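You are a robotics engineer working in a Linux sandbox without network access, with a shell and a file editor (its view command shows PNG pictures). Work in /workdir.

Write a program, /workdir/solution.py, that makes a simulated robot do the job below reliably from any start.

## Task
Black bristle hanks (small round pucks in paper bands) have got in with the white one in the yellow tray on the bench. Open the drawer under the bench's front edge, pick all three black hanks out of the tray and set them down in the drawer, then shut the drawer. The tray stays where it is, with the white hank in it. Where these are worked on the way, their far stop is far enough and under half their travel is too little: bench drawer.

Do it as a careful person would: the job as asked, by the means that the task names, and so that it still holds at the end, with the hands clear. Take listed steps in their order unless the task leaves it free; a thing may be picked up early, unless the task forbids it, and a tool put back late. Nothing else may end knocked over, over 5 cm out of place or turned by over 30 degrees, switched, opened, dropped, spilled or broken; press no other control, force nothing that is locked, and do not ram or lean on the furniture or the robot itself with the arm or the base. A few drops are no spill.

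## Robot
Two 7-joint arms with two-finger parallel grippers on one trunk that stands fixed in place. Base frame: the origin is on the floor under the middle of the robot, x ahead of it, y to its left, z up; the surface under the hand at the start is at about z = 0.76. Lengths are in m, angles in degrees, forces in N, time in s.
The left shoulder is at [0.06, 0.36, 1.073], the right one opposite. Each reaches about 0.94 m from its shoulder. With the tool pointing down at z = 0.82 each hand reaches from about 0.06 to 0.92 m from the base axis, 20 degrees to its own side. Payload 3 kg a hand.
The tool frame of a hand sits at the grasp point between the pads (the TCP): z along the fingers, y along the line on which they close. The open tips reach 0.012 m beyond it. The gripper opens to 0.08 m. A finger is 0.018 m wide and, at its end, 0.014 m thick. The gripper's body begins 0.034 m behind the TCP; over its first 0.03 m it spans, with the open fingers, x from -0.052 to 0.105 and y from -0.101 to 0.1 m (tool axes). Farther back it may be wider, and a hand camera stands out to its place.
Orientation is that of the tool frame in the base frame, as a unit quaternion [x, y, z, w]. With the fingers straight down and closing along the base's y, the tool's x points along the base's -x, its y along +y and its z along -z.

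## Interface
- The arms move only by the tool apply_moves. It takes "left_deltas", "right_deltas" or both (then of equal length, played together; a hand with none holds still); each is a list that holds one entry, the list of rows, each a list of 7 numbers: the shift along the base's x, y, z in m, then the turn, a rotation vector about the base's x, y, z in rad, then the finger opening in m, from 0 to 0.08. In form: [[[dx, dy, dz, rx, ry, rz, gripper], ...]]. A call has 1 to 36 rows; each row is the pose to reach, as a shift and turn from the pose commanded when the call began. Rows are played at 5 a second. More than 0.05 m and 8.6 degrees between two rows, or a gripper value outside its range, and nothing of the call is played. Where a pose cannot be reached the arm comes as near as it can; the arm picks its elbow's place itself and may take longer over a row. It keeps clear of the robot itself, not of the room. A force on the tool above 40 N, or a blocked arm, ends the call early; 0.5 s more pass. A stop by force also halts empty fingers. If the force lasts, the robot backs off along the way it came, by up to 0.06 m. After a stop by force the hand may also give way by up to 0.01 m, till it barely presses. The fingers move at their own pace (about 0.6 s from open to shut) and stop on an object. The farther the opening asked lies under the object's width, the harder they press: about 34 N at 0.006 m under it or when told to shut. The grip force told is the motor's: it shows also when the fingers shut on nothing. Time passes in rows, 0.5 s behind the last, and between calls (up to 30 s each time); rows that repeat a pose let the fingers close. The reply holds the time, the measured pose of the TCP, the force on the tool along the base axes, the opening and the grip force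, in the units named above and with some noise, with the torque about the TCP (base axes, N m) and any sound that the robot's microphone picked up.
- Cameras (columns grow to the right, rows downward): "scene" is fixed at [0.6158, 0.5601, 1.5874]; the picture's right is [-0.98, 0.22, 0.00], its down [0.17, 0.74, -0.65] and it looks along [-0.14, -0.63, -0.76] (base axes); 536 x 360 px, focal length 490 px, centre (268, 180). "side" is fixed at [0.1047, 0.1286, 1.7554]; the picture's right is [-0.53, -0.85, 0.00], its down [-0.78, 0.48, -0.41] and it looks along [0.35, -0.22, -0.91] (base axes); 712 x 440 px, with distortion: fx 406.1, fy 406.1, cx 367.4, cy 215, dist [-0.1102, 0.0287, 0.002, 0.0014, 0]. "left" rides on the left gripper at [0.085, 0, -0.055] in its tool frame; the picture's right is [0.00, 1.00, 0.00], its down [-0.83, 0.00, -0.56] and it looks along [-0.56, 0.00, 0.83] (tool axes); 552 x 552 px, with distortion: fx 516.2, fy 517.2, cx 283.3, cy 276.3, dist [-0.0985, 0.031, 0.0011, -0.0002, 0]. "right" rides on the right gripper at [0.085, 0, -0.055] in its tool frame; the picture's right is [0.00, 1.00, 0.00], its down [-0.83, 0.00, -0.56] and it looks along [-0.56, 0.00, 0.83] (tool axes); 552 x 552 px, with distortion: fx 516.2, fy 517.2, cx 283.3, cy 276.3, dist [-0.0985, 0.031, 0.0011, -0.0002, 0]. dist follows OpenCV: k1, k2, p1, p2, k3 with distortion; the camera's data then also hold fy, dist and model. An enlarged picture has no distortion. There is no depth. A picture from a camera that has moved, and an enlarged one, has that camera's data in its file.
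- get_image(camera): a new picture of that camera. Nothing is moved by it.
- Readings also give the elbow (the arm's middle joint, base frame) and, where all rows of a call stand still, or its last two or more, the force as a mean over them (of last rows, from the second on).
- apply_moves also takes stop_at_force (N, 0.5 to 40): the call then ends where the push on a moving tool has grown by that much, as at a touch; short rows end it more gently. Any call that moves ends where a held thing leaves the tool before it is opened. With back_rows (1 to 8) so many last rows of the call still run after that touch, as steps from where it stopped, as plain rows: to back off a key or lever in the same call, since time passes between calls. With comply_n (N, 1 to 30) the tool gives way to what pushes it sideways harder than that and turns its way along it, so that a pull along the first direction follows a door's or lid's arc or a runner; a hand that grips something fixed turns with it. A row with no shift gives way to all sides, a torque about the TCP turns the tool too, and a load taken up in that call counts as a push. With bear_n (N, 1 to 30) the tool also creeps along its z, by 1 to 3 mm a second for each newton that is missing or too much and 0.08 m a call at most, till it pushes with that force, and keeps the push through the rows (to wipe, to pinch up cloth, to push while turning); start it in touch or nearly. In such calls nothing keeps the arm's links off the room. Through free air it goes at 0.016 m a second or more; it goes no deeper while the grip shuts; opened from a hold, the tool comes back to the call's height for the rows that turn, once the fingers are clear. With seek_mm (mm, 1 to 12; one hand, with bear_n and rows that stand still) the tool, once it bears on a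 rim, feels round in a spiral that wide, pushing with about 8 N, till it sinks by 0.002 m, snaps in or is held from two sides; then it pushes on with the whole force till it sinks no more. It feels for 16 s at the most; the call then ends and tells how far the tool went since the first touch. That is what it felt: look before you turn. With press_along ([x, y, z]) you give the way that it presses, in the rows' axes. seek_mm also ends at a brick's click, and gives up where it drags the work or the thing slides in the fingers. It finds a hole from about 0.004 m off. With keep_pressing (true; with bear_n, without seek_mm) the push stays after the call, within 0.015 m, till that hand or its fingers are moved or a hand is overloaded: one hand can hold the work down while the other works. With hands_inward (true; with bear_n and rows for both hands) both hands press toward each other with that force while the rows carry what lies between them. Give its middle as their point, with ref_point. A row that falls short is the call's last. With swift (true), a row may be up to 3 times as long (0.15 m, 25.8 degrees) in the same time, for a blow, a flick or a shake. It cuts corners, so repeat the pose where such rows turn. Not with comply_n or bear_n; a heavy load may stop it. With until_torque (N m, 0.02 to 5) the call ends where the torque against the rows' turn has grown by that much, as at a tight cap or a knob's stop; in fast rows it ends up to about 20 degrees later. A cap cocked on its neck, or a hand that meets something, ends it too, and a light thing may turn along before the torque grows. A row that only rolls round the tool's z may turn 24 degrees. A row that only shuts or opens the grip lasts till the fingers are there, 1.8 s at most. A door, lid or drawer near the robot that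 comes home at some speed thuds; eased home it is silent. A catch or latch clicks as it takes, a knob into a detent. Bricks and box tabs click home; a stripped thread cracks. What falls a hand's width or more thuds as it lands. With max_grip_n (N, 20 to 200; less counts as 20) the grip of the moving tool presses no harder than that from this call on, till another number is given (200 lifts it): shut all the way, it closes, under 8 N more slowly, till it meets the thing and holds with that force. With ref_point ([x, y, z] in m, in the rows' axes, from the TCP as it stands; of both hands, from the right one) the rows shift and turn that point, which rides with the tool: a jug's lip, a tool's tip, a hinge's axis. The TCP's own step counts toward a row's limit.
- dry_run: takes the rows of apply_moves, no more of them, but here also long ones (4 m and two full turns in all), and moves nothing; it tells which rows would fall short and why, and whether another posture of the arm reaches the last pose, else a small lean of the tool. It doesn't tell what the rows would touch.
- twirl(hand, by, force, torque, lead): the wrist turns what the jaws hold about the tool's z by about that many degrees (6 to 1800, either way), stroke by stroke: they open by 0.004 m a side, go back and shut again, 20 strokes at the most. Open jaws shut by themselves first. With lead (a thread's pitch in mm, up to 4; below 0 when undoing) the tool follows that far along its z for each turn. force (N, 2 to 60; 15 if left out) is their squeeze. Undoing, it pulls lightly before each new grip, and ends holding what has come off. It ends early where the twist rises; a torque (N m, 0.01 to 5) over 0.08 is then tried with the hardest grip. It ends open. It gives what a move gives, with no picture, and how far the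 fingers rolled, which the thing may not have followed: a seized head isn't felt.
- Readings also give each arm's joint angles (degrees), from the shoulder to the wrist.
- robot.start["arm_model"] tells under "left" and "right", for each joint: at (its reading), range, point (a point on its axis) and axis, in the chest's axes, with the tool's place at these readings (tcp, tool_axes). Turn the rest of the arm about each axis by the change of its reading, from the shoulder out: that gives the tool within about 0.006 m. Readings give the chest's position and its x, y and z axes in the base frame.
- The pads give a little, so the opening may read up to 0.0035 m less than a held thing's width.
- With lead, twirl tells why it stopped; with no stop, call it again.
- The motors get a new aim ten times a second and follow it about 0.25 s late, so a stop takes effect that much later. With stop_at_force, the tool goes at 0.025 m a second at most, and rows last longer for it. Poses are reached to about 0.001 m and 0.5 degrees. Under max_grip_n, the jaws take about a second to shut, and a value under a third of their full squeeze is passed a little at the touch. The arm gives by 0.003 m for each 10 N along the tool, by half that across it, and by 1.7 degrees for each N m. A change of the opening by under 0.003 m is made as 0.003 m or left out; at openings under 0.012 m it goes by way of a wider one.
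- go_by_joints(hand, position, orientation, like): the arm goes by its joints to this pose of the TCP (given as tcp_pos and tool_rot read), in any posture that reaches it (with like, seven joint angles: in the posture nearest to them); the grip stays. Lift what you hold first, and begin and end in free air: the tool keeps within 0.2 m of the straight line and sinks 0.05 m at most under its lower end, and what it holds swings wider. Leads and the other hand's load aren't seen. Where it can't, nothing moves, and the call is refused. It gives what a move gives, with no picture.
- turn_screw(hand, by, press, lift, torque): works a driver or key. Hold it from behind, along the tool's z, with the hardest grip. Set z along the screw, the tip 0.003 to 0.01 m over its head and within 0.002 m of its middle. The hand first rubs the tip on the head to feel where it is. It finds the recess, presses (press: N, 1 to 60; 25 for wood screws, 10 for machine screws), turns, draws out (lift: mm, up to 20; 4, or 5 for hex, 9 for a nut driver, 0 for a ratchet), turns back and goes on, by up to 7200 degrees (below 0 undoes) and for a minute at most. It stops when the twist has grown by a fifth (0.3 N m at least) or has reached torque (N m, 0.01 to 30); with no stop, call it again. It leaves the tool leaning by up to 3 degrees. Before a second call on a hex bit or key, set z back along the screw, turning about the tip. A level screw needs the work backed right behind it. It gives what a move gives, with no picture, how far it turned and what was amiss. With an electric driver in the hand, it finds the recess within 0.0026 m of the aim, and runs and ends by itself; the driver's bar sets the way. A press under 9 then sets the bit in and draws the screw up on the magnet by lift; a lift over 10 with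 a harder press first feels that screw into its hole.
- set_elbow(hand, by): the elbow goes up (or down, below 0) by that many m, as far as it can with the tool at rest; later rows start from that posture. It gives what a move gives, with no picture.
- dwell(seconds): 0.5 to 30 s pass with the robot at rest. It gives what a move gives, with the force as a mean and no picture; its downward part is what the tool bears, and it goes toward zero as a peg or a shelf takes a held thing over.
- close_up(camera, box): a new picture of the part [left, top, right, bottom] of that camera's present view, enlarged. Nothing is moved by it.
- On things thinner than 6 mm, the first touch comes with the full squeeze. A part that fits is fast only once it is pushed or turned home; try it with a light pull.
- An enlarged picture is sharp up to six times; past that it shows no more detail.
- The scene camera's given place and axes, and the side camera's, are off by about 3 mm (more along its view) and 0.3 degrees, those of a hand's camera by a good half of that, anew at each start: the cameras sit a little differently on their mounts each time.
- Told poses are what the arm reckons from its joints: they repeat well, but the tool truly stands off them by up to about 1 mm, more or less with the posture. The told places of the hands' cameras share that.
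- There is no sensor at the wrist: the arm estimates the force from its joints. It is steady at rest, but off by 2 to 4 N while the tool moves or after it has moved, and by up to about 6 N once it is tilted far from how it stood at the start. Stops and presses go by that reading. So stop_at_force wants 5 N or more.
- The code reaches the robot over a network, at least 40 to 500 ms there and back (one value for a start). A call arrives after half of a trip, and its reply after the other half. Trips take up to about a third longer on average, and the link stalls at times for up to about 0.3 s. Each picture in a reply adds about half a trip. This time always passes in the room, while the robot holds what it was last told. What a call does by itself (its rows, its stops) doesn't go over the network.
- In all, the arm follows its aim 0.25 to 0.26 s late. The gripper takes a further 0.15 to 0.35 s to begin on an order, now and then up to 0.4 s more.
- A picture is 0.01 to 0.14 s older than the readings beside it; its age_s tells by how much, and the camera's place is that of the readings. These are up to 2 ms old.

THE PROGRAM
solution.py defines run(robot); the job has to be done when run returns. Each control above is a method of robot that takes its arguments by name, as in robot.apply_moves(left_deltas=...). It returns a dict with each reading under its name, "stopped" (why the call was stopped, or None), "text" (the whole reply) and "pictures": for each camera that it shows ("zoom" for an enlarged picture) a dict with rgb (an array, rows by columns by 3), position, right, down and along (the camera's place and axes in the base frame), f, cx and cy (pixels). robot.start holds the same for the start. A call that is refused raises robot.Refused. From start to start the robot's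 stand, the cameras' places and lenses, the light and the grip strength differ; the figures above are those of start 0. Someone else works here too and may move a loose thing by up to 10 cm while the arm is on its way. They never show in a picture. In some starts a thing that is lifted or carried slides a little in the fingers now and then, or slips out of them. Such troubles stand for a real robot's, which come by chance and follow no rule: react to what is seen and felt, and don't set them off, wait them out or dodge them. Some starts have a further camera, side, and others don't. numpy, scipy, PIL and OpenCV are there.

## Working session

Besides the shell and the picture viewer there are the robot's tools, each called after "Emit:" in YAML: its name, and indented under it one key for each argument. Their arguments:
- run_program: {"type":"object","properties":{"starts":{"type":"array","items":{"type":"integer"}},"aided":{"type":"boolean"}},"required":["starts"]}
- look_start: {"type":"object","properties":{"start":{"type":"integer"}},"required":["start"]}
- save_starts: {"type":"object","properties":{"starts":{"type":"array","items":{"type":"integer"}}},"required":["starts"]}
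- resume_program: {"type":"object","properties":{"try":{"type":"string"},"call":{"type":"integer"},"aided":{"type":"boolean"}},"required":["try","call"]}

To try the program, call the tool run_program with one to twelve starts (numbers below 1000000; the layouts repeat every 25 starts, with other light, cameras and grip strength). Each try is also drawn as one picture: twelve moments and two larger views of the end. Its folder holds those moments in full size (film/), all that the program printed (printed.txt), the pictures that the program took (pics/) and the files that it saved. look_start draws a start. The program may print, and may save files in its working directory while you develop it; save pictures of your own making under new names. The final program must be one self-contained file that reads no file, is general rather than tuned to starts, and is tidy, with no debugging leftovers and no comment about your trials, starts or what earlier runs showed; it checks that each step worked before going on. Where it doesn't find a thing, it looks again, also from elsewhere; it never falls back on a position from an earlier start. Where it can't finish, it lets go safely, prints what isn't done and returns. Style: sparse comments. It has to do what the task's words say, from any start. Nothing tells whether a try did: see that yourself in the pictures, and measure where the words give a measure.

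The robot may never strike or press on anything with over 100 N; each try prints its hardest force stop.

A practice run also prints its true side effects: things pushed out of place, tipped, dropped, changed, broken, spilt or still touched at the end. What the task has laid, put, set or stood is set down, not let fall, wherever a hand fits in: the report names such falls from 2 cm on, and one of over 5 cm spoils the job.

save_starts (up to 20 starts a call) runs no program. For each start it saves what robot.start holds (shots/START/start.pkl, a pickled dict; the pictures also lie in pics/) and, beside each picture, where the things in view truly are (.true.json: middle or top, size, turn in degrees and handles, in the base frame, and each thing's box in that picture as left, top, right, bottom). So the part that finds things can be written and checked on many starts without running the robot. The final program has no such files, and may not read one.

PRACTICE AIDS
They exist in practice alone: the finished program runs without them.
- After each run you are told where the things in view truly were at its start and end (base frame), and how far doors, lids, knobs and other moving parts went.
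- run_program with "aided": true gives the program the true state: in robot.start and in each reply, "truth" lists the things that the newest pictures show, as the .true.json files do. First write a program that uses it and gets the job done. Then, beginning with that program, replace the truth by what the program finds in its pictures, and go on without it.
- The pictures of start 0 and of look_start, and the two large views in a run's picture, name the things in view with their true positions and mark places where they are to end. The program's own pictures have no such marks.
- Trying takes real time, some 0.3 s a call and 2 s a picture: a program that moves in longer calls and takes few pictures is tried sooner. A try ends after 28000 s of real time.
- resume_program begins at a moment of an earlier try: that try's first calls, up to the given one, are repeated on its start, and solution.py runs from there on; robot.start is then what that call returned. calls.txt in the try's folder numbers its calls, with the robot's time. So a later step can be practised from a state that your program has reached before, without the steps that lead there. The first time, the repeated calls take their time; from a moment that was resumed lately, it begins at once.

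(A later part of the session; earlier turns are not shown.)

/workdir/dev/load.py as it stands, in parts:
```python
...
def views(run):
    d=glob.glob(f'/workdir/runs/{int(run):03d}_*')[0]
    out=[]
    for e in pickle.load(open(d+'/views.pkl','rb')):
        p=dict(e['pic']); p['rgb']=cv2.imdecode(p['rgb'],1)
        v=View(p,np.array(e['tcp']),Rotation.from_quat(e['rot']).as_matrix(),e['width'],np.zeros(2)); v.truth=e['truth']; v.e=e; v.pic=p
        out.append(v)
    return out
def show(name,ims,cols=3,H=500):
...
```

View /workdir/dev/m.png

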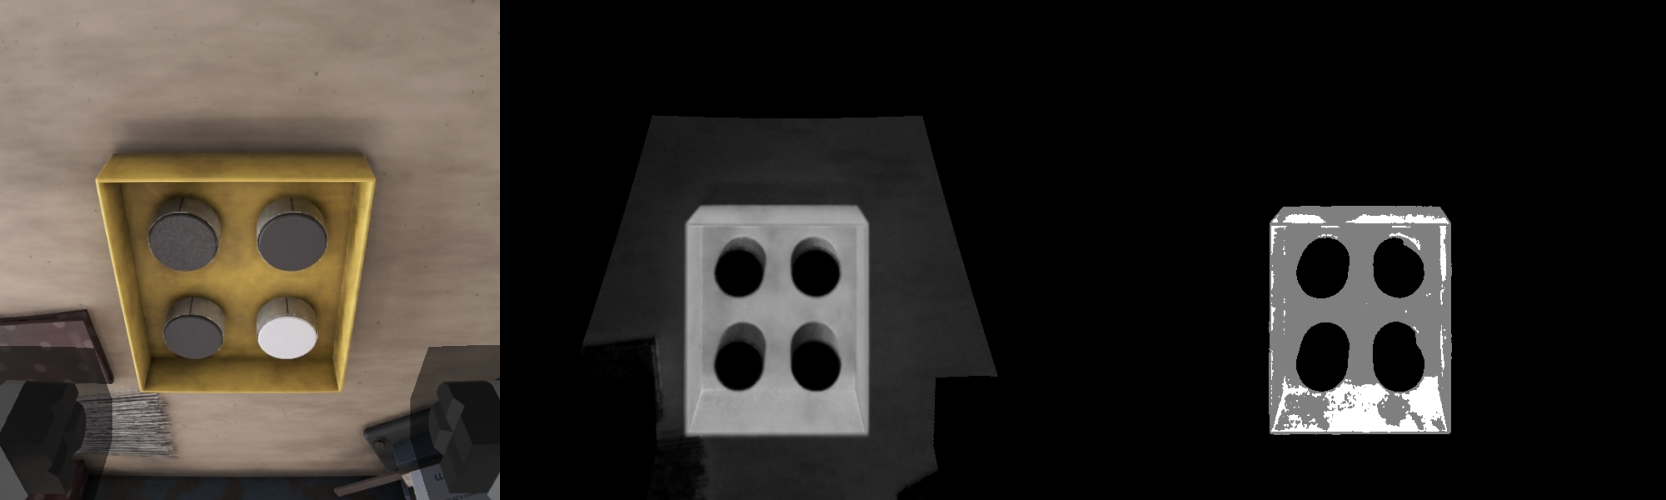

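```bash
cd /workdir; cat dev/main.py
```

```text
"""Open the bench drawer, move the black hanks from the yellow tray into it, and shut it."""
from dataclasses import dataclass

import cv2
import numpy as np
from scipy.spatial.transform import Rotation

WANTED = 3
BENCH_Z = 0.76
TRAVEL_Z = BENCH_Z + 0.13
HANK_R, HANK_TOP_R, HANK_H = 0.0275, 0.026, 0.028
TRAY_FLOOR, TRAY_RIM, TRAY_WALL = BENCH_Z + 0.004, BENCH_Z + 0.045, 0.003

# The drawer's build, measured from the middle of its handle bar.
PANEL_OUTSIDE, BOX_INSIDE, BOX_HALF_WIDTH = 0.033, 0.064, 0.196
PANEL_TOP, BOX_TOP, BOX_FLOOR = 0.049, 0.043, -0.032
HALF_OUT, FULL_OUT = 0.13, 0.24

ARM_REACH, WRIST_BACK, WRIST_OUT = 0.719, 0.207, 0.088
PAD_MIDDLE = 0.003
WIDE, HANK_GAP, BAR_GAP = 0.08, 0.066, 0.028
UP = np.array([0.0, 0.0, 1.0])
POINTING_DOWN = np.diag([-1.0, 1.0, -1.0])


class Trouble(Exception):
    """A step did not work."""


# ---------------------------------------------------------------- geometry

def attitude(yaw, tilt=0.0, lean=0.0):
    """Tool axes: fingers down, leant about the tool's x, tilted camera-down, then yawed."""
    angles = np.stack(np.broadcast_arrays(yaw, np.negative(tilt), lean), -1)
    return Rotation.from_euler("ZYX", angles, degrees=True).as_matrix() @ POINTING_DOWN


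def heading(yaw):
    return Rotation.from_euler("z", yaw, degrees=True).as_matrix()


def gap(a, b):
    return float(np.linalg.norm(np.subtract(a[:2], b[:2])))


def lattice(xs, ys, zs):
    return np.array([(x, y, z) for x in xs for y in ys for z in zs], float)


def finger_points(opening, side):
    """Points on one finger, in the tool frame."""
    back = np.arange(-0.012, 0.035, 0.003)
    thick = np.interp(back, [-0.012, 0.006, 0.022], [0.0155, 0.017, 0.027])
    wide = np.interp(back, [0.006, 0.022], [0.009, 0.0105])
    return np.vstack([lattice((-w, w), (side * opening / 2, side * (opening / 2 + t)), (-b,))
                      for b, t, w in zip(back, thick, wide)])


def hand_points(opening):
    """Points on the fingers, body, camera and wrist, in the tool frame."""
    across = np.arange(-0.021, 0.022, 0.006)
    camera = ((0.04, 0.083), (0.06, 0.075), (0.072, 0.066), (0.082, 0.056), (0.093, 0.049), (0.11, 0.06), (0.108, 0.078))
    return np.vstack([finger_points(opening, -1), finger_points(opening, 1),
                      lattice((-0.02, 0.02), np.arange(-0.102, 0.103, 0.006), (-0.034,)),
                      lattice((-0.02, -0.007, 0.007, 0.02), (-0.102, 0.102), (-0.034, -0.06, -0.09)),
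                      lattice((-0.053,), across, (-0.044, -0.065, -0.085)),
                      lattice((-0.045, 0.045), (-0.09, -0.045, 0, 0.045, 0.09), (-0.108,)),
                      *(lattice((x,), across, (-back,)) for x, back in camera)])


@dataclass
class Block:
    """An upright obstacle: a rectangle, grown by a radius, that reaches up to `top`."""
    centre: np.ndarray
    top: float
    half: tuple = (0.0, 0.0)
    yaw: float = 0.0
    radius: float = 0.0

    def distance(self, points):
        c, s = heading(self.yaw)[:2, 0].tolist()
        x, y = points[..., 0] - float(self.centre[0]), points[..., 1] - float(self.centre[1])
        u, v = np.abs(c * x + s * y) - float(self.half[0]), np.abs(c * y - s * x) - float(self.half[1])
        return beyond(beyond(u, v) - self.radius, points[..., 2] - float(self.top))


def beyond(a, b):
    """Signed distance to the corner region where both a and b are negative."""
    return np.hypot(np.maximum(a, 0), np.maximum(b, 0)) + np.minimum(np.maximum(a, b), 0)


def clearance(shape, tcps, rots, blocks):
    """The least distance between a shape on the tool and the blocks, for each of several poses."""
    points = (tcps[:, None] + shape @ rots.transpose(0, 2, 1)).astype(np.float32)
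    return np.min([block.distance(points).min(1) for block in blocks], 0)


@dataclass
class Hank:
    top: np.ndarray
    black: bool

    def block(self):
        return Block(self.top, self.top[2], radius=HANK_R)


@dataclass
class Tray:
    centre: np.ndarray
    half: np.ndarray
    yaw: float

    def holds(self, point):
        return bool(np.all(np.abs((point - self.centre) @ heading(self.yaw))[:2] < self.half))

    def blocks(self):
        (x, y), axes, thin = self.half, heading(self.yaw), TRAY_WALL / 2
        return [Block(self.centre + side * axes @ offset, TRAY_RIM, half, self.yaw) for side in (-1, 1)
                for offset, half in (((x - thin, 0, 0), (thin, y)), ((0, y - thin, 0), (x, thin)))]


@dataclass
class Drawer:
    home: np.ndarray
    yaw: float
    edge: float
    out: float = 0.0

    def at(self, x=0.0, y=0.0, z=0.0):
        """A point given from the bar's middle, with x into the bench."""
        return self.home + heading(self.yaw) @ (x - self.out, y, z)

    @property
    def floor(self):
        return self.home[2] + BOX_FLOOR

    @property
    def bare(self):
        """How far behind the bar the bench's edge lies."""
        return self.edge + self.out

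    def holds(self, point):
        x, y, _ = (point - self.at()) @ heading(self.yaw)
        return BOX_INSIDE < x < self.bare + 0.05 and abs(y) < BOX_HALF_WIDTH

    def blocks(self):
        z = self.home[2]
        return [Block(self.at(self.bare + 0.3), BENCH_Z, (0.3, 0.6), self.yaw),
                Block(self.at(PANEL_OUTSIDE + 0.008), z + PANEL_TOP, (0.008, 0.23), self.yaw),
                Block(self.at(BOX_INSIDE - 0.01), z + BOX_TOP, (0.01, 0.21), self.yaw),
                *(Block(self.at(0.3, side * (BOX_HALF_WIDTH + 0.01)), z + BOX_TOP, (0.25, 0.01), self.yaw)
                  for side in (-1, 1))]


# ---------------------------------------------------------------- seeing

class View:
    """One picture of a hand's camera, with the fingers masked out."""

    def __init__(self, picture, tcp, rot, opening, shift):
        self.rgb = np.asarray(picture["rgb"], np.float32)
        self.eye = np.array(picture["position"], float) + rot[:, :2] @ shift
        self.axes = np.array([picture[k] for k in ("right", "down", "along")], float)
        self.focal = np.array([picture["f"], picture.get("fy", picture["f"])], float)
        self.centre = np.array([picture["cx"], picture["cy"]], float)
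        self.dist = np.array(picture.get("dist", np.zeros(5)), float)
        fingers = np.zeros(self.rgb.shape[:2], np.uint8)
        for side in (-1, 1):
            outline = self.project(tcp + finger_points(opening, side) @ rot.T)
            cv2.fillConvexPoly(fingers, cv2.convexHull(outline.astype(np.int32)), 1)
        self.clear = 1 - cv2.dilate(fingers, np.ones((45, 45), np.uint8))

    def project(self, points):
        local = (points - self.eye) @ self.axes.T
        depth = np.maximum(local[..., 2], 0.01)
        x, y = local[..., 0] / depth, local[..., 1] / depth
        k1, k2, p1, p2, k3 = self.dist
        r2 = x * x + y * y
        gain = 1 + r2 * (k1 + r2 * (k2 + r2 * k3))
        u = x * gain + 2 * p1 * x * y + p2 * (r2 + 2 * x * x)
        v = y * gain + 2 * p2 * x * y + p1 * (r2 + 2 * y * y)
        return np.clip(np.stack([u, v], -1) * self.focal + self.centre, -9999, 9999)

    def sample(self, points):
        """Colours at a 2-D array of points in space, and which of them are in sight."""
        pixels = self.project(points).astype(np.float32)
        colours = cv2.remap(self.rgb, pixels, None, cv2.INTER_LINEAR, borderMode=cv2.BORDER_REPLICATE)
        return colours, cv2.remap(self.clear, pixels, None, cv2.INTER_NEAREST) > 0

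    def at_height(self, point, z):
        """The point of the same line of sight at another height."""
        return self.eye + (point - self.eye) * (z - self.eye[2]) / (point[2] - self.eye[2])


def patch(centre, half_x, half_y, z, yaw=0.0):
    """A level grid of points 1 mm apart; rows run along its x, columns along its y."""
    x, y = np.meshgrid(np.arange(-half_x, half_x, 0.001), np.arange(-half_y, half_y, 0.001), indexing="ij")
    return np.stack([x, y, np.zeros_like(x)], -1) @ heading(yaw).T + (centre[0], centre[1], z)


def tones(rgb):
    """Brightness, redness and yellowness on a log scale; shade hardly changes the last two."""
    r, g, b = np.moveaxis(np.log(rgb + 12), -1, 0)
    return np.stack([(r + g + b) / 3, 2 * (r - g), r + g - 2 * b], -1)


def blur(image, sigma):
    return cv2.GaussianBlur(image, (0, 0), sigma)


def shrink(mask, size):
    return cv2.erode(mask.astype(np.uint8), np.ones((size, size), np.uint8)) > 0


def robust_fit(terms, values, fit, scales):
    for scale in scales:
        weight = 1 / (1 + ((terms @ fit - values) / scale) ** 2)
        fit = np.linalg.lstsq(terms * weight[:, None], values * weight, rcond=None)[0]
    return fit


def ring_scores(tone, seen):
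    """How much of a hank-sized ring round each point runs along an edge."""
    gx, gy = (cv2.Sobel(blur(tone, 1.0), cv2.CV_32F, *order, scale=1 / 8) for order in ((0, 1), (1, 0)))
    edges = ((gx + 1j * gy) ** 2).sum(-1)
    edges *= shrink(seen, 5) / (np.abs(edges) + 0.025 ** 2)
    x, y = np.mgrid[-32:33, -32:33]
    ring = np.exp(-0.5 * ((np.hypot(x, y) - 1000 * HANK_TOP_R) / 1.2) ** 2)
    ring = ring / ring.sum() * np.exp(2j * np.arctan2(y, x))
    return sum(cv2.filter2D(part(edges).astype(np.float32), -1, part(ring), borderType=cv2.BORDER_CONSTANT)
               for part in (np.real, np.imag))


def fit_hank(view, top):
    """The hank whose plain, round, colourless top lies about `top`, if there is one."""
    angles = np.linspace(0, 2 * np.pi, 72, endpoint=False)
    spokes = np.stack([np.cos(angles), np.sin(angles), 0 * angles], -1)
    radii = np.arange(0.004, 0.06, 0.00025)
    for _ in range(2):
        rgb, seen = view.sample(top + spokes[:, None] * radii[:, None])
        inner = seen & (radii < 0.018)
        if inner.sum() < 0.6 * len(angles) * (radii < 0.018).sum():
            return None
        tone = cv2.GaussianBlur(tones(rgb), (5, 1), 1.2)
        face = np.median(tone[inner], 0)
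        off = np.linalg.norm(tone - face, axis=-1)
        grain = np.percentile(off[inner], 80)
        outside = (off > max(0.17, 2 * grain)) & (radii > 0.019) & (radii < 0.04)
        first = outside.argmax(1)
        usable = outside.any(1) & seen[np.arange(len(angles)), first + 4]
        if usable.sum() < 36:
            return None
        terms, reach = np.c_[spokes[usable, :2], np.ones(usable.sum())], radii[first[usable]]
        fit = robust_fit(terms, reach, (0, 0, np.median(reach)), (0.003, 0.002, 0.001, 0.0007, 0.0005))
        top = top + (fit[0], fit[1], 0)
    on_circle = (np.abs(terms @ fit - reach) < 0.0012).sum()
    if on_circle < 36 or grain > 0.15 or abs(face[2]) > 0.4 or not 0.022 < fit[2] < 0.031:
        return None
    ground = np.percentile(np.log(rgb[seen & (radii > 0.031)].max(-1) + 12), 70)
    hank = Hank(top, face[0] < ground + 0.05)
    hank.info = (fit[2] * 1000, on_circle, grain, *face, face[0] - ground)  #DEV
    return hank


def find_hanks(view, centre, half, floor):
    """Hanks that stand on a surface of the given height, within a square patch."""
    points = patch(centre, half, half, floor + HANK_H)
    rgb, seen = view.sample(points)
    score = ring_scores(tones(rgb), seen)
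    peaks = np.argwhere((score > 0.25) & (score == cv2.dilate(score, np.ones((15, 15), np.uint8))))
    hanks = []
    for i, j in sorted(peaks, key=lambda p: -score[p[0], p[1]])[:30]:
        hank = fit_hank(view, points[i, j])
        if hank and all(gap(hank.top, other.top) > 0.03 for other in hanks):
            hanks.append(hank)
    return hanks


def find_tray(view, centre):
    """The tray stands where its yellow outline covers both the bench's level and the rim's."""
    footprint = True
    for z in (BENCH_Z, TRAY_RIM):
        points = patch(centre, 0.3, 0.35, z)
        rgb, seen = view.sample(points)
        r, g, b = np.moveaxis(blur(rgb, 0.7) + 4, -1, 0)
        yellowness = (np.minimum(r, g) - b) / np.maximum(r, g) * seen * (r > 45)
        core = (yellowness > 0.4) & (g > 0.62 * r) & (r > 0.95 * g)
        count, labels, stats, _ = cv2.connectedComponentsWithStats(core.astype(np.uint8))
        if count < 2 or stats[1:, cv2.CC_STAT_AREA].max() < 2500:
            return None, False
        near = ~shrink(labels != 1 + stats[1:, cv2.CC_STAT_AREA].argmax(), 7)
        outline = np.argwhere(near & (yellowness > 0.28))[:, ::-1].astype(np.int32)
        hull = cv2.fillConvexPoly(np.zeros(seen.shape, np.uint8), cv2.convexHull(outline), 1)
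        footprint = footprint & (hull > 0)
    if footprint.sum() < 1000:
        return None, False
    (x, y), size, angle = cv2.minAreaRect(points[footprint][:, :2].astype(np.float32))
    if angle > 45:
        size, angle = size[::-1], angle - 90
    return Tray(np.array([x, y, BENCH_Z]), np.array(size) / 2, angle), bool(seen[near].all())


def find_edge(view, centre, half):
    """The bench's front edge as a point and a yaw: the long straight step from dark to bright."""
    points = patch(centre, half, 0.25, BENCH_Z)
    rgb, seen = view.sample(points)
    rise = cv2.Sobel(cv2.GaussianBlur(rgb.mean(-1), (9, 5), 0), cv2.CV_32F, 0, 1, scale=1 / 8) * shrink(seen, 9)
    crest = (rise > 3) & (rise == cv2.dilate(rise, np.ones((7, 1), np.uint8)))
    if crest.sum() < 150:
        return None
    x, y, weight = *(points[crest] - centre)[:, :2].T, rise[crest]
    bins, slopes = np.arange(-0.4, 0.4, 0.002), np.linspace(-0.4, 0.4, 161)
    votes = np.array([np.convolve(np.histogram(x - s * y, bins, weights=weight)[0], (1, 1), "same") for s in slopes])
    i, j = np.unravel_index(votes.argmax(), votes.shape)
    close = np.abs(x - slopes[i] * y - bins[j]) < 0.003
    if close.sum() < 150:
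        return None
    offset, slope = robust_fit(np.c_[np.ones(close.sum()), y[close]], x[close], (bins[j], slopes[i]), (0.002, 0.001))
    return np.array([centre[0] + offset, centre[1], BENCH_Z]), -np.degrees(np.arctan(slope))


def find_bar(view, centre, yaw, half):
    """The middle of the handle's bar on the level of `centre`: a short, thin, bright ridge."""
    points = patch(centre, half + 0.01, 0.35, centre[2], yaw)
    rgb, seen = view.sample(points)
    light = blur(tones(rgb)[..., 0], 1.0)
    ridge = (light - np.maximum(np.roll(light, 9, 0), np.roll(light, -9, 0))) * shrink(seen, 21)
    ridge[:10] = ridge[-10:] = 0
    runs_on = np.maximum(cv2.blur(ridge, (25, 1)), 0)
    score = cv2.erode(ridge, np.ones((1, 71), np.uint8)) - np.roll(runs_on, 100, 1) - np.roll(runs_on, -100, 1)
    i, j = np.unravel_index(score.argmax(), score.shape)
    if score[i, j] < 0.2:
        return None
    breaks = np.flatnonzero(ridge[i] < 0.3 * score[i, j])
    left, right = breaks[breaks < j].max(), breaks[breaks > j].min()
    if not 75 < right - left < 170 or not seen[i, max(left - 12, 0):right + 12].all():
        return None
    j = (left + right) // 2
    profile = light[i - 10:i + 11, j - 30:j + 31].mean(1)
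    floor = max(profile[:10].min(), profile[11:].min())
    solid = np.clip((profile - floor) / (0.5 * (profile.max() - floor)), 0, 1)
    return points[i, j] + heading(yaw)[:, 0] * 0.001 * np.average(np.arange(-10, 11), weights=solid)
< truncated lines 344-477 >
...------------------------------------ planning

@dataclass
class Grasp:
    arm: Arm
    yaw: float
    tilt: float
    depth: float
    room: float
    merit: float

    def tcp(self, top):
        """Where the TCP is when the pads' middle lies `depth` under a hank's top."""
        return top - self.depth * UP - PAD_MIDDLE * attitude(self.yaw, self.tilt)[:, 2]


def plan_grasp(arm, hank, blocks):
    """The reachable grasp that keeps the hand farthest from the blocks, or None."""
    yaw, tilt, depth = lattice(arm.yaws(5), np.arange(-32, 33, 4), (0.008, 0.005)).T
    rots = attitude(yaw, tilt)
    tcps = hank.top - depth[:, None] * UP - PAD_MIDDLE * rots[..., 2]
    keep = np.flatnonzero(arm.spare_reach(tcps, rots) > 0.008)
    if not len(keep):
        return None
    room = clearance(hand_points(HANK_GAP), tcps[keep], rots[keep], blocks)
    merit = np.minimum(room, 0.008) + 0.4 * depth[keep] - 1e-4 * np.abs(tilt[keep]) - 8e-6 * np.abs(yaw[keep])
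    best = keep[merit.argmax()]
    return Grasp(arm, yaw[best], tilt[best], depth[best], room[merit.argmax()], merit.max())


def plan_set_down(grasp, drawer, clutter):
    """A roomy place in the drawer, toward a side so that the middle stays free: (hank's top, yaw)."""
    x, y, yaw = lattice(np.arange(BOX_INSIDE + 0.045, drawer.bare - 0.04, 0.0125), np.arange(-0.12, 0.121, 0.015),
                        grasp.arm.yaws(15)).T
    tops = drawer.at(z=BOX_FLOOR + HANK_H) + np.c_[x, y, 0 * x] @ heading(drawer.yaw).T
    rots = attitude(yaw, grasp.tilt)
    tcps = tops - grasp.depth * UP - PAD_MIDDLE * rots[..., 2]
    blocks = drawer.blocks() + clutter
    room = np.minimum(clearance(hand_points(HANK_GAP + 0.004)[::3], tcps, rots, blocks),
                      np.min([block.distance(tops - HANK_H * UP) for block in blocks], 0) - HANK_R)
    best = (np.minimum(room, 0.016) + 0.02 * np.abs(y) - 1e-5 * np.abs(yaw - grasp.yaw)).argmax()
    print("   set-down", np.round(tops[best], 3), yaw[best], "room", round(room[best], 4))  #DEV
    if room[best] < 0.004:
        raise Trouble("there is no room for a hank in the drawer")
    return tops[best], yaw[best]


# ---------------------------------------------------------------- the job

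class Job:
    def __init__(self, robot):
        self.robot = robot
        self.arms = [Arm(robot, "right"), Arm(robot, "left")]
        self.tray = None
        self.drawer = None
        self.stored = 0

    def use(self, arm):
        if arm is not self.arm:
            self.arm.park()
            self.arm = arm

    def survey(self):
        """Find the tray, whole in the picture, and the hanks in and near it."""
        guess = self.tray.centre if self.tray else np.array([0.75, 0.0, BENCH_Z])
        elsewhere = [guess + (dx, dy, 0) for dx, dy in ((-0.1, 0), (-0.1, -0.2), (-0.1, 0.2), (-0.2, 0))]
        for attempt in range(7):
            view = self.arm.look_from(guess + (-0.19, 0, 0.33 + 0.015 * attempt))
            tray, whole = find_tray(view, guess)
            if whole:
                self.tray = tray
                return self.hanks_on_bench(view, tray.centre, 0.28)
            if tray is None and not elsewhere:
                break
            guess = tray.centre if tray else elsewhere.pop(0)
        raise Trouble("the yellow tray was not found")

    def hanks_on_bench(self, view, centre, half):
        hanks = find_hanks(view, centre, half, TRAY_FLOOR)
        for hank in hanks:
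            if not self.tray.holds(hank.top):
                hank.top = view.at_height(hank.top, BENCH_Z + HANK_H)
        return hanks

    def calibrate(self):
        """A camera's mount error turns with the hand, so opposite looks at one hank reveal it."""
        arm = self.arm
        for _ in range(3):
            hank = nearest([h for h in self.survey() if self.tray.holds(h.top)], arm.shoulder, 1.0)
            if hank is None:
                continue
            looks = []
            for yaw in (40, -140, 40):
                arm.move(hank.top + 0.07 * UP, (yaw * arm.side, 0, 0), speed=0.2)
                seen = nearest(find_hanks(arm.look(), hank.top, 0.07, TRAY_FLOOR), hank.top, 0.015)
                if seen is None:
                    break
                looks.append((seen.top[:2], arm.rot[:2, :2]))
            if len(looks) == 3 and gap(looks[0][0], looks[2][0]) < 0.0015:
                (a, rot_a), (b, rot_b), _ = looks
                arm.camera_shift = np.linalg.solve(rot_a - rot_b, b - a)
                print("   camera shift", arm.name, np.round(arm.camera_shift * 1000, 1))  #DEV
                return
        arm.camera_shift = np.zeros(2)

    def locate_drawer(self):
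        """Find the bench's edge, then the handle before it from two places."""
        arm = self.arm
        for back, aside in ((0.2, 0), (0.3, 0), (0.2, -0.2), (0.2, 0.2), (0.1, 0)):
            guess = self.tray.centre + (-back, aside, 0)
            view = arm.look_from(guess + 0.34 * UP, tilt=-28)
            edge = find_edge(view, guess, 0.15)
            if edge is None:
                continue
            point, yaw = edge
            inward = heading(yaw)[:, 0]
            bar = find_bar(view, point - 0.04 * inward - 0.08 * UP, yaw, 0.04)
            print("   edge", edge, "bar", bar)  #DEV
            if bar is None:
                continue
            eyes, sights = [], []
            for ahead in (0.035, -0.085):
                view = arm.look_from(bar + ahead * inward + 0.31 * UP, yaw, -28)
                eyes.append(view.eye)
                sights.append(find_bar(view, bar, yaw, 0.025))
                if ahead > 0:
                    edge = find_edge(view, bar, 0.08)
                print("   edge", find_edge(view, bar, 0.08), "bar", sights[-1], view.eye)  #DEV
            if edge is None or any(sight is None for sight in sights):
                continue
            home, (point, yaw) = meeting_point(eyes, sights), edge
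            drawer = Drawer(home, yaw, (point - home) @ heading(yaw)[:, 0])
            print("   drawer", drawer)  #DEV
            if 0.01 < drawer.edge < 0.05 and 0.05 < BENCH_Z - home[2] < 0.15:
                self.drawer = drawer
                return
        raise Trouble("the drawer's handle was not found")

    def see_drawer(self):
        """Measure how far out the drawer is; gives the picture, which shows its inside."""
        drawer = self.drawer
        for ahead, aside, height in ((0.0, 0.0, 0.42), (-0.04, 0.04, 0.44), (0.04, -0.04, 0.38)):
            eye = drawer.at(min(0.4 * drawer.out + ahead, drawer.bare), aside, height)
            view = self.arm.look_from(eye, drawer.yaw, -24)
            inward = heading(drawer.yaw)[:, 0]
            bar = find_bar(view, drawer.home - 0.125 * inward, drawer.yaw, 0.14)
            if bar is not None and abs((bar - drawer.home) @ heading(drawer.yaw)[:, 1]) < 0.02:
                drawer.out = (drawer.home - bar) @ inward
                print("   drawer out", round(drawer.out, 4))  #DEV
                return view
        raise Trouble("the drawer's handle is out of sight")

    def slide_by_handle(self, out):
        """Grip the bar slantwise, clear of the bench's edge, and slide the drawer to `out`."""
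        arm, drawer = self.arm, self.drawer
        angles = (drawer.yaw - 90 * arm.side, 0, 52 * arm.side)
        axis, inward = attitude(*angles)[:, 2], heading(drawer.yaw)[:, 0]
        hold = drawer.at() - PAD_MIDDLE * axis
        arm.travel(hold - 0.028 * axis + 0.03 * UP, angles, BAR_GAP)
        try:
            arm.move(hold - 0.028 * axis, stop_at_force=12)
            arm.push(hold, angles, stop_at_force=10)
            if not 0.005 < arm.set_fingers(0.0, max_grip_n=30) < 0.016:
                raise Trouble("the fingers missed the handle")
            start = arm.tcp
            arm.push(start + (drawer.out - max(out, 0.008)) * inward, stop_at_force=25)
            if out == 0:
                arm.push(arm.tcp + 0.014 * inward, speed=0.006, stop_at_force=12)
            drawer.out -= (arm.tcp - start) @ inward
        finally:
            arm.set_fingers(BAR_GAP)
            arm.push(arm.tcp - 0.028 * axis, speed=0.06)
            arm.rise()

    def slide_by_front(self, out):
        """Slide the drawer with shut fingertips on its front; the bar is too near the robot out here."""
        arm, drawer = self.arm, self.drawer
        pulling, inward = out > drawer.out, heading(drawer.yaw)[:, 0]
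        face, side = (BOX_INSIDE, 1) if pulling else (PANEL_OUTSIDE, -1)
        touch = drawer.at(face + side * 0.009, 0, BOX_TOP - 0.008)
        off = side * 0.012 * inward
        arm.travel(touch + off + 0.04 * UP, (drawer.yaw if pulling else drawer.yaw - 180 * arm.side, 0, 0), 0.0)
        try:
            arm.move(touch + off, stop_at_force=10)
            arm.push(touch + (drawer.out - out) * inward, stop_at_force=25)
            drawer.out -= (arm.tcp - touch) @ inward
            arm.push(arm.tcp + off, speed=0.05)
        finally:
            arm.rise()

    def open_drawer(self):
        for _ in range(5):
            if self.drawer.out > FULL_OUT - 0.02:
                return
            try:
                if self.drawer.out < HALF_OUT - 0.02:
                    self.slide_by_handle(HALF_OUT)
                else:
                    self.slide_by_front(FULL_OUT)
            except Trouble as trouble:
                print("Opening the drawer:", trouble)
            self.see_drawer()
        if self.drawer.out < FULL_OUT - 0.05:
            raise Trouble("the drawer did not open far enough")

    def shut_drawer(self):
        self.see_drawer()
        for _ in range(5):
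            try:
                if self.drawer.out > HALF_OUT + 0.008:
                    self.slide_by_front(HALF_OUT - 0.01)
                else:
                    self.slide_by_handle(0)
            except Trouble as trouble:
                print("Shutting the drawer:", trouble)
            self.see_drawer()
            if self.drawer.out < 0.003:
                return
        raise Trouble("the drawer did not shut")

    def take_stock(self):
        """Count the black hanks in the drawer; gives everything that lies in there as blocks."""
        drawer = self.drawer
        view = self.see_drawer()
        if drawer.out < FULL_OUT - 0.03:
            self.open_drawer()
            view = self.see_drawer()
        hanks = [h for h in find_hanks(view, drawer.at(0.17), 0.22, drawer.floor) if drawer.holds(h.top)]
        self.stored = sum(h.black for h in hanks)
        clutter = find_clutter(view, drawer)
        print("   in drawer", [(np.round(h.top[:2], 3).tolist(), bool(h.black), np.round(h.info, 2).tolist()) for h in hanks], [(np.round(b.centre, 3).tolist(), np.round(b.half + b.radius, 3).tolist()) for b in clutter])  #DEV
        return [h.block() for h in hanks] + clutter

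    def choose_grasp(self, hanks):
        """The black hank to take next and how, with the arm at work if that will do."""
        options = []
        for hank in sorted((h for h in hanks if h.black), key=lambda h: h.top[0]):
            blocks = self.tray.blocks() + [h.block() for h in hanks if h is not hank]
            blocks.append(Block(hank.top, hank.top[2] - HANK_H - 0.005, (0.3, 0.3)))
            for arm in sorted(self.arms, key=lambda a: a is not self.arm):
                grasp = plan_grasp(arm, hank, blocks)
                if grasp and grasp.room > 0.003:
                    return hank, grasp
                if grasp:
                    options.append((hank, grasp))
        if not options:
            raise Trouble("no black hank is within reach")
        return max(options, key=lambda option: option[1].merit)

    def pick(self, hank, grasp, hanks):
        """Take the hank if a close look finds things as planned; gives where it stood."""
        arm, angles = self.arm, (grasp.yaw, grasp.tilt, 0)
        arm.travel(grasp.tcp(hank.top) + 0.07 * UP, angles, HANK_GAP)
        close = self.hanks_on_bench(arm.look(), hank.top, 0.12)
        seen = nearest(close, hank.top, 0.008)
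        print("   close", [(np.round(h.top[:2], 4).tolist(), bool(h.black), np.round(h.info, 2).tolist()) for h in close])  #DEV
        if seen is None or not seen.black or any(nearest(hanks, h.top, 0.01) is None for h in close):
            raise Trouble("the hanks are no longer where they were seen")
        target = grasp.tcp(seen.top)
        arm.move(target + 0.045 * UP, angles)
        arm.move(target, angles, stop_at_force=9)
        if not 0.046 < arm.set_fingers(0.0, max_grip_n=35) < 0.06:
            raise Trouble("the fingers did not close on a hank")
        arm.move(target + (TRAY_RIM + 0.018 + HANK_H - seen.top[2]) * UP, speed=0.08)
        return seen.top

    def set_down(self, grasp, top, yaw):
        """Carry the hank over, lower it until it bears, and only then let go."""
        arm = self.arm
        grasp.yaw = yaw
        target, angles = grasp.tcp(top), (yaw, grasp.tilt, 0)
        arm.move(np.append(target[:2], arm.tcp[2]), angles)
        arm.move(target + 0.06 * UP, angles, speed=0.1)
        arm.move(target + 0.016 * UP, angles, stop_at_force=10)
        if not arm.push(target - 0.016 * UP, angles, speed=0.008, stop_at_force=6):
            raise Trouble("the hank met no floor")
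        print("   touch at", np.round(arm.tcp - target, 4))  #DEV
        arm.set_fingers(HANK_GAP + 0.004)
        arm.move(arm.tcp + 0.035 * UP, speed=0.06)

    def move_hanks(self):
        for _ in range(3 * WANTED + 3):
            clutter = self.take_stock()
            if self.stored >= WANTED:
                return
            hanks = self.survey()
            print("   tray", self.tray, [(np.round(h.top[:2], 4).tolist(), bool(h.black), np.round(h.info, 2).tolist()) for h in hanks])  #DEV
            hank, grasp = self.choose_grasp(hanks)
            print("   grasp", grasp.arm.name, grasp.yaw, grasp.tilt, grasp.depth, "room", grasp.room)  #DEV
            if grasp.arm is not self.arm:
                self.use(grasp.arm)
                if self.arm.camera_shift is None:
                    self.calibrate()
                continue
            top, yaw = plan_set_down(grasp, self.drawer, clutter)
            try:
                self.pick(hank, grasp, hanks)
                self.set_down(grasp, top, yaw)
            except Trouble as trouble:
                print("Moving a hank:", trouble)
                self.arm.set_fingers(HANK_GAP)
                self.arm.rise()

    def do(self):
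        self.arms[1].park()
        hanks = [h for h in self.survey() if h.black] or [Hank(self.tray.centre, True)]
        self.use(min(self.arms, key=lambda arm: max(gap(h.top, arm.shoulder) for h in hanks)))
        self.calibrate()
        self.locate_drawer()
        self.open_drawer()
        self.move_hanks()
        self.shut_drawer()
        self.arm.park()


def run(robot):
    Job(robot).do()
```

```bash
cd /workdir; cat dev/wrap.py dev/build.sh dev/load.py dev/mont.py; ls runs runs/006*; cat runs/006*/printed.txt | head -50
```

```text
import pickle as _pickle, time as _time
_run = run
class _Spy:
    def __init__(s, robot):
        s._r = robot; s.start = robot.start; s.Refused = robot.Refused; s.last = robot.start; s.log = []; s.prev = {}; s.n = 0
    def __getattr__(s, name):
        f = getattr(s._r, name)
        def call(**kw):
            r = f(**kw); s.n += 1
            if 't' in r: s.last = r
            if name == 'apply_moves':
                h = 'left' if 'left_deltas' in kw else 'right'
                o = {k: v for k, v in kw.items() if 'deltas' not in k}
                print(f"[{s.n}] t={r['t']} {h[0]} n={len(kw[h+'_deltas'][0])} {o} p={r[h+'_tcp_pos']} F={r[h+'_wrist_force']} w={r[h+'_width']} g={r[h+'_grip_force']} q={[int(x) for x in r[h+'_joint angles']]}", 'STOP '+str(r['stopped']) if r['stopped'] else '', *[f'{k}: {v}' for k, v in r.items() if 'sound' in k or 'short' in k or 'hear' in k])
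            if name == 'get_image':
                h = kw['camera']
                print(f"[{s.n}] image {h} #{len(s.log)}")
                if h in ('left', 'right'):
                    p = dict(r['pictures'][h]); p['rgb'] = cv2.imencode('.png', p['rgb'])[1]
                    s.log.append(dict(pic=p, hand=h, tcp=s.last[h+'_tcp_pos'], rot=s.last[h+'_tool_rot'], width=s.last[h+'_width'], truth=r.get('truth')))
                if r.get('truth'):
                    cur = sorted((t['name'][:5], *t['centre'], t.get('tilt')) for t in r['truth'] if 'hank' in t['name'] or t['name'] == 'bench drawer')
                    new = [c for c in cur if c not in s.prev]
                    s.prev = set(cur) | set(s.prev)
                    if new: print('      truth', new)
            return r
        return call
def run(robot):
    spy = _Spy(robot)
    try:
        _run(spy)
    finally:
        _pickle.dump(spy.log, open('views.pkl', 'wb'))
        print('cpu', round(_time.process_time(), 1))
#!/bin/bash
cd /workdir
if [ "$1" = final ]; then grep -v '#DEV$' dev/main.py > solution.py; else cat dev/main.py dev/wrap.py > solution.py; fi
python3 -m py_compile solution.py && wc -l solution.py
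import pickle, glob, sys, os
exec(open('/workdir/dev/main.py').read())
np.set_printoptions(precision=4,suppress=True,linewidth=220)
def views(run):
    d=glob.glob(f'/workdir/runs/{int(run):03d}_*')[0]
    out=[]
    for e in pickle.load(open(d+'/views.pkl','rb')):
        p=dict(e['pic']); p['rgb']=cv2.imdecode(p['rgb'],1)
        v=View(p,np.array(e['tcp']),Rotation.from_quat(e['rot']).as_matrix(),e['width'],np.zeros(2)); v.truth=e['truth']; v.e=e; v.pic=p
        out.append(v)
    return out
def show(name,ims,cols=3,H=500):
    o=[]
    for im in ims:
        im=np.clip(im,0,255).astype(np.uint8)
        im=cv2.cvtColor(im,cv2.COLOR_GRAY2BGR) if im.ndim==2 else im[:,:,::-1]
        o.append(cv2.resize(np.ascontiguousarray(im),(int(im.shape[1]*H/im.shape[0]),H),interpolation=cv2.INTER_AREA))
    rows=[np.hstack(o[i:i+cols]) for i in range(0,len(o),cols)]; W=max(r.shape[1] for r in rows)
    cv2.imwrite('/workdir/dev/'+name,np.vstack([np.pad(r,((0,0),(0,W-r.shape[1]),(0,0))) for r in rows]))
import sys, cv2, numpy as np
out=sys.argv[1]; cols=int(sys.argv[2]); H=int(sys.argv[3]); ims=[]
for f in sys.argv[4:]:
    im=cv2.imread(f); im=cv2.resize(im,(int(im.shape[1]*H/im.shape[0]),H),interpolation=cv2.INTER_AREA if im.shape[0]>H else cv2.INTER_CUBIC)
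    cv2.putText(im,'/'.join(f.split('/')[-3:]).replace('pics/','').replace('.png',''),(4,16),0,0.5,(0,255,255),1); ims.append(im)
rows=[np.hstack(ims[i:i+cols]) for i in range(0,len(ims),cols)]
W=max(r.shape[1] for r in rows)
cv2.imwrite(out,np.vstack([np.pad(r,((0,0),(0,W-r.shape[1]),(0,0))) for r in rows]))
runs:
003_start3
004_start3
005_start3
006_start12

runs/006_start12:
calls.txt
film
film.png
pics
printed.txt
solution.py
views.pkl
[1] t=3.1 l n=12 {} p=[0.4005, 0.42, 1.04] F=[0.0, -0.8, 0.7] w=0.08 g=0.0 q=[2, -35, -11, 156, -7, 58, -3] 
[2] t=6.3 r n=11 {} p=[0.6448, 0.0004, 1.0347] F=[0.4, -0.3, -0.1] w=0.08 g=0.2 q=[19, 27, 14, 87, -7, 66, 35] 
[3] image right #0
      truth [('bench', 0.708, -0.07, 0.669, None), ('black', 0.755, -0.056, 0.778, 0), ('black', 0.755, 0.028, 0.778, 0), ('black', 0.855, -0.056, 0.778, 0), ('brist', 0.855, 0.028, 0.778, 0), ('yello', 0.803, -0.014, 0.782, 0)]
[4] t=11.2 r n=16 {} p=[0.4003, -0.4203, 1.0404] F=[0.9, 0.2, 0.3] w=0.08 g=0.2 q=[-3, -34, -6, 156, -4, 58, -6] 
[5] t=15.5 l n=18 {} p=[0.7771, 0.0359, 1.0346] F=[-1.2, -0.7, -0.9] w=0.08 g=0.1 q=[23, 60, 3, 28, -2, 90, 24] 
cpu 0.6
Traceback (most recent call last):
  File "solution.py", line 826, in run
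    _run(spy)
    ~~~~^^^^^
  File "solution.py", line 793, in run
    Job(robot).do()
    ~~~~~~~~~~~~~^^
  File "solution.py", line 784, in do
    self.calibrate()
    ~~~~~~~~~~~~~~^^
  File "solution.py", line 565, in calibrate
    hank = nearest([h for h in self.survey() if self.tray.holds(h.top)], arm.shoulder, 1.0)
                               ~~~~~~~~~~~^^
  File "solution.py", line 544, in survey
    view = self.arm.look_from(guess + (-0.19, 0, 0.33 + 0.015 * attempt))
  File "solution.py", line 472, in look_from
    self.travel(eye - attitude(yaw, tilt) @ (0.085, 0, -0.055), (yaw, tilt, 0), WIDE)
    ~~~~~~~~~~~^^^^^^^^^^^^^^^^^^^^^^^^^^^^^^^^^^^^^^^^^^^^^^^^^^^^^^^^^^^^^^^^^^^^^^
  File "solution.py", line 453, in travel
    self.move(np.append(target[:2], max(target[2], TRAVEL_Z)), angles, speed=0.2)
    ~~~~~~~~~^^^^^^^^^^^^^^^^^^^^^^^^^^^^^^^^^^^^^^^^^^^^^^^^^^^^^^^^^^^^^^^^^^^^
  File "solution.py", line 443, in move
    raise Trouble(f"the {self.name} hand fell short of {np.round(target, 3)}")
<run_path>.Trouble: the left hand fell short of [0.802 0.011 1.035]
```

```bash
cd /workdir; sed -n 340,480p dev/main.py
```

```text
    floor = max(profile[:10].min(), profile[11:].min())
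    solid = np.clip((profile - floor) / (0.5 * (profile.max() - floor)), 0, 1)
    return points[i, j] + heading(yaw)[:, 0] * 0.001 * np.average(np.arange(-10, 11), weights=solid)


def find_clutter(view, drawer):
    """Whatever hides the drawer's wooden floor, as blocks."""
    middle, half = (BOX_INSIDE + drawer.bare) / 2, (drawer.bare - BOX_INSIDE) / 2
    points = patch(drawer.at(middle), half, BOX_HALF_WIDTH, drawer.floor + HANK_H / 2, drawer.yaw)
    rgb, seen = view.sample(points)
    tone = blur(tones(rgb), 1.5)
    wood = np.median(tone[seen], 0)
    other = seen & ((tone[..., 2] < 0.55 * wood[2]) | (tone[..., 0] < wood[0] - 1.0))
    count, labels, stats, _ = cv2.connectedComponentsWithStats(other.astype(np.uint8))
    blocks = []
    for label in 1 + np.flatnonzero(stats[1:, cv2.CC_STAT_AREA] > 120):
        centre, size, angle = cv2.minAreaRect(points[labels == label][:, :2].astype(np.float32))
        corner = min(size) / 3
        blocks.append(Block(np.array(centre), drawer.floor + HANK_H, np.array(size) / 2 - corner, angle, corner))
    return blocks


def meeting_point(eyes, points):
    """The point nearest to several lines of sight."""
    rays = np.subtract(points, eyes)
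    across = [np.eye(3) - np.outer(ray, ray) / (ray @ ray) for ray in rays]
    return np.linalg.solve(sum(across), sum(a @ eye for a, eye in zip(across, eyes)))


def nearest(hanks, point, within):
    return min((h for h in hanks if gap(h.top, point) < within), key=lambda h: gap(h.top, point), default=None)


# ---------------------------------------------------------------- moving

class Arm:
    """One arm. Its attitudes are (yaw, tilt, lean) in degrees."""

    def __init__(self, robot, name):
        self.robot, self.name = robot, name
        self.side = 1 if name == "left" else -1
        self.reply = robot.start
        self.opening = min(self.width, WIDE)
        self.shoulder = np.add(robot.start["arm_model"][name]["point"][1], robot.start["chest position"])
        self.camera_shift = None

    @property
    def tcp(self):
        return np.array(self.reply[self.name + "_tcp_pos"], float)

    @property
    def rot(self):
        return Rotation.from_quat(self.reply[self.name + "_tool_rot"]).as_matrix()

    @property
    def width(self):
        return self.reply[self.name + "_width"]

    @property
    def angles(self):
        """The present attitude, its yaw unwrapped to the range of the last joint."""
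        yaw, pitch, lean = Rotation.from_matrix(self.rot @ POINTING_DOWN).as_euler("ZYX", degrees=True)
        return np.array([-self.side * ((115 - self.side * yaw) % 360 - 115), -pitch, lean])

    def yaws(self, step):
        return -self.side * np.arange(-70.0, 201.0, step)

    def spare_reach(self, tcps, rots):
        axis = rots[..., 2]
        to_shoulder = self.shoulder - tcps + WRIST_BACK * axis
        along = (to_shoulder * axis).sum(-1)
        across = np.linalg.norm(to_shoulder - along[..., None] * axis, axis=-1)
        return ARM_REACH - np.hypot(along, across - WRIST_OUT)

    def play(self, poses, **options):
        back = self.rot.T
        rows = [[*(tcp - self.tcp).tolist(), *Rotation.from_matrix(rot @ back).as_rotvec().tolist(), self.opening]
                for tcp, rot in poses]
        self.reply = self.robot.apply_moves(**{self.name + "_deltas": [rows]}, **options)
        return self.reply["stopped"]

    def push(self, target, angles=None, speed=0.15, **options):
        """Go straight toward a pose, easing in and out; tells what stopped the hand, if anything."""
        start, first = self.tcp, self.angles
        shift, turn = target - start, np.zeros(3) if angles is None else np.subtract(angles, first)
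        length = max(np.linalg.norm(shift) / (0.2 * speed), np.abs(turn).sum() / 7.5)
        count = int(np.ceil(length)) + 2
        steps = np.minimum(np.minimum(np.arange(count), np.arange(count)[::-1]) + 1, 3)
        poses = [(start + s * shift, attitude(*(first + s * turn))) for s in np.cumsum(steps) / steps.sum()]
        poses.append(poses[-1])
        for k in range(0, len(poses), 36):
            stopped = self.play(poses[k:k + 36], **options)
            if stopped:
                return stopped
        return None

    def move(self, target, angles=None, **options):
        """As push, but the hand has to arrive."""
        stopped = self.push(target, angles, **options)
        if stopped:
            raise Trouble(f"the {self.name} hand was stopped: {stopped}")
        turned = 0 if angles is None else Rotation.from_matrix(self.rot.T @ attitude(*angles)).magnitude()
        if np.linalg.norm(self.tcp - target) > 0.005 or turned > np.radians(3):
            raise Trouble(f"the {self.name} hand fell short of {np.round(target, 3)}")

    def rise(self, z=TRAVEL_Z):
        if self.tcp[2] < z - 0.005:
            self.move(np.append(self.tcp[:2], z), speed=0.12)

    def travel(self, target, angles, opening):
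        """Go to a free pose by way of a height that clears everything on the bench."""
        self.rise()
        self.opening = opening
        self.move(np.append(target[:2], max(target[2], TRAVEL_Z)), angles, speed=0.2)
        if target[2] < TRAVEL_Z:
            self.move(target, angles)

    def set_fingers(self, opening, **options):
        self.opening = opening
        self.play([(self.tcp, self.rot)] * 3, **options)
        return self.width

    def park(self):
        self.travel(np.array([0.40, 0.42 * self.side, BENCH_Z + 0.28]), (0, 0, 0), WIDE)

    def look(self):
        picture = self.robot.get_image(camera=self.name)["pictures"][self.name]
        shift = np.zeros(2) if self.camera_shift is None else self.camera_shift
        return View(picture, self.tcp, self.rot, self.width, shift)

    def look_from(self, eye, yaw=0.0, tilt=0.0):
        """A picture with the camera at the given place."""
        self.travel(eye - attitude(yaw, tilt) @ (0.085, 0, -0.055), (yaw, tilt, 0), WIDE)
        return self.look()


# ---------------------------------------------------------------- planning

@dataclass
class Grasp:
    arm: Arm
```

```bash
cd /workdir; ls runs/006*/pics shots/12 shots/12/pics; cd dev; cat > t1.py <<'E'
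from load import *
v=views(6)[0]
show('m.png',[v.rgb, v.rgb*(0.4+0.6*v.clear[...,None])],2,552)
E
python3 t1.py
```

```text
runs/006_start12/pics:
000_left.json
000_left.png
000_right.json
000_right.png
000_scene.json
000_scene.png
000_side.json
000_side.png
004_right.json
004_right.png

shots/12:
pics
start.pkl

shots/12/pics:
000_left.json
000_left.png
000_left.true.json
000_right.json
000_right.png
000_right.true.json
000_scene.json
000_scene.png
000_scene.true.json
000_side.json
000_side.png
000_side.true.json
```

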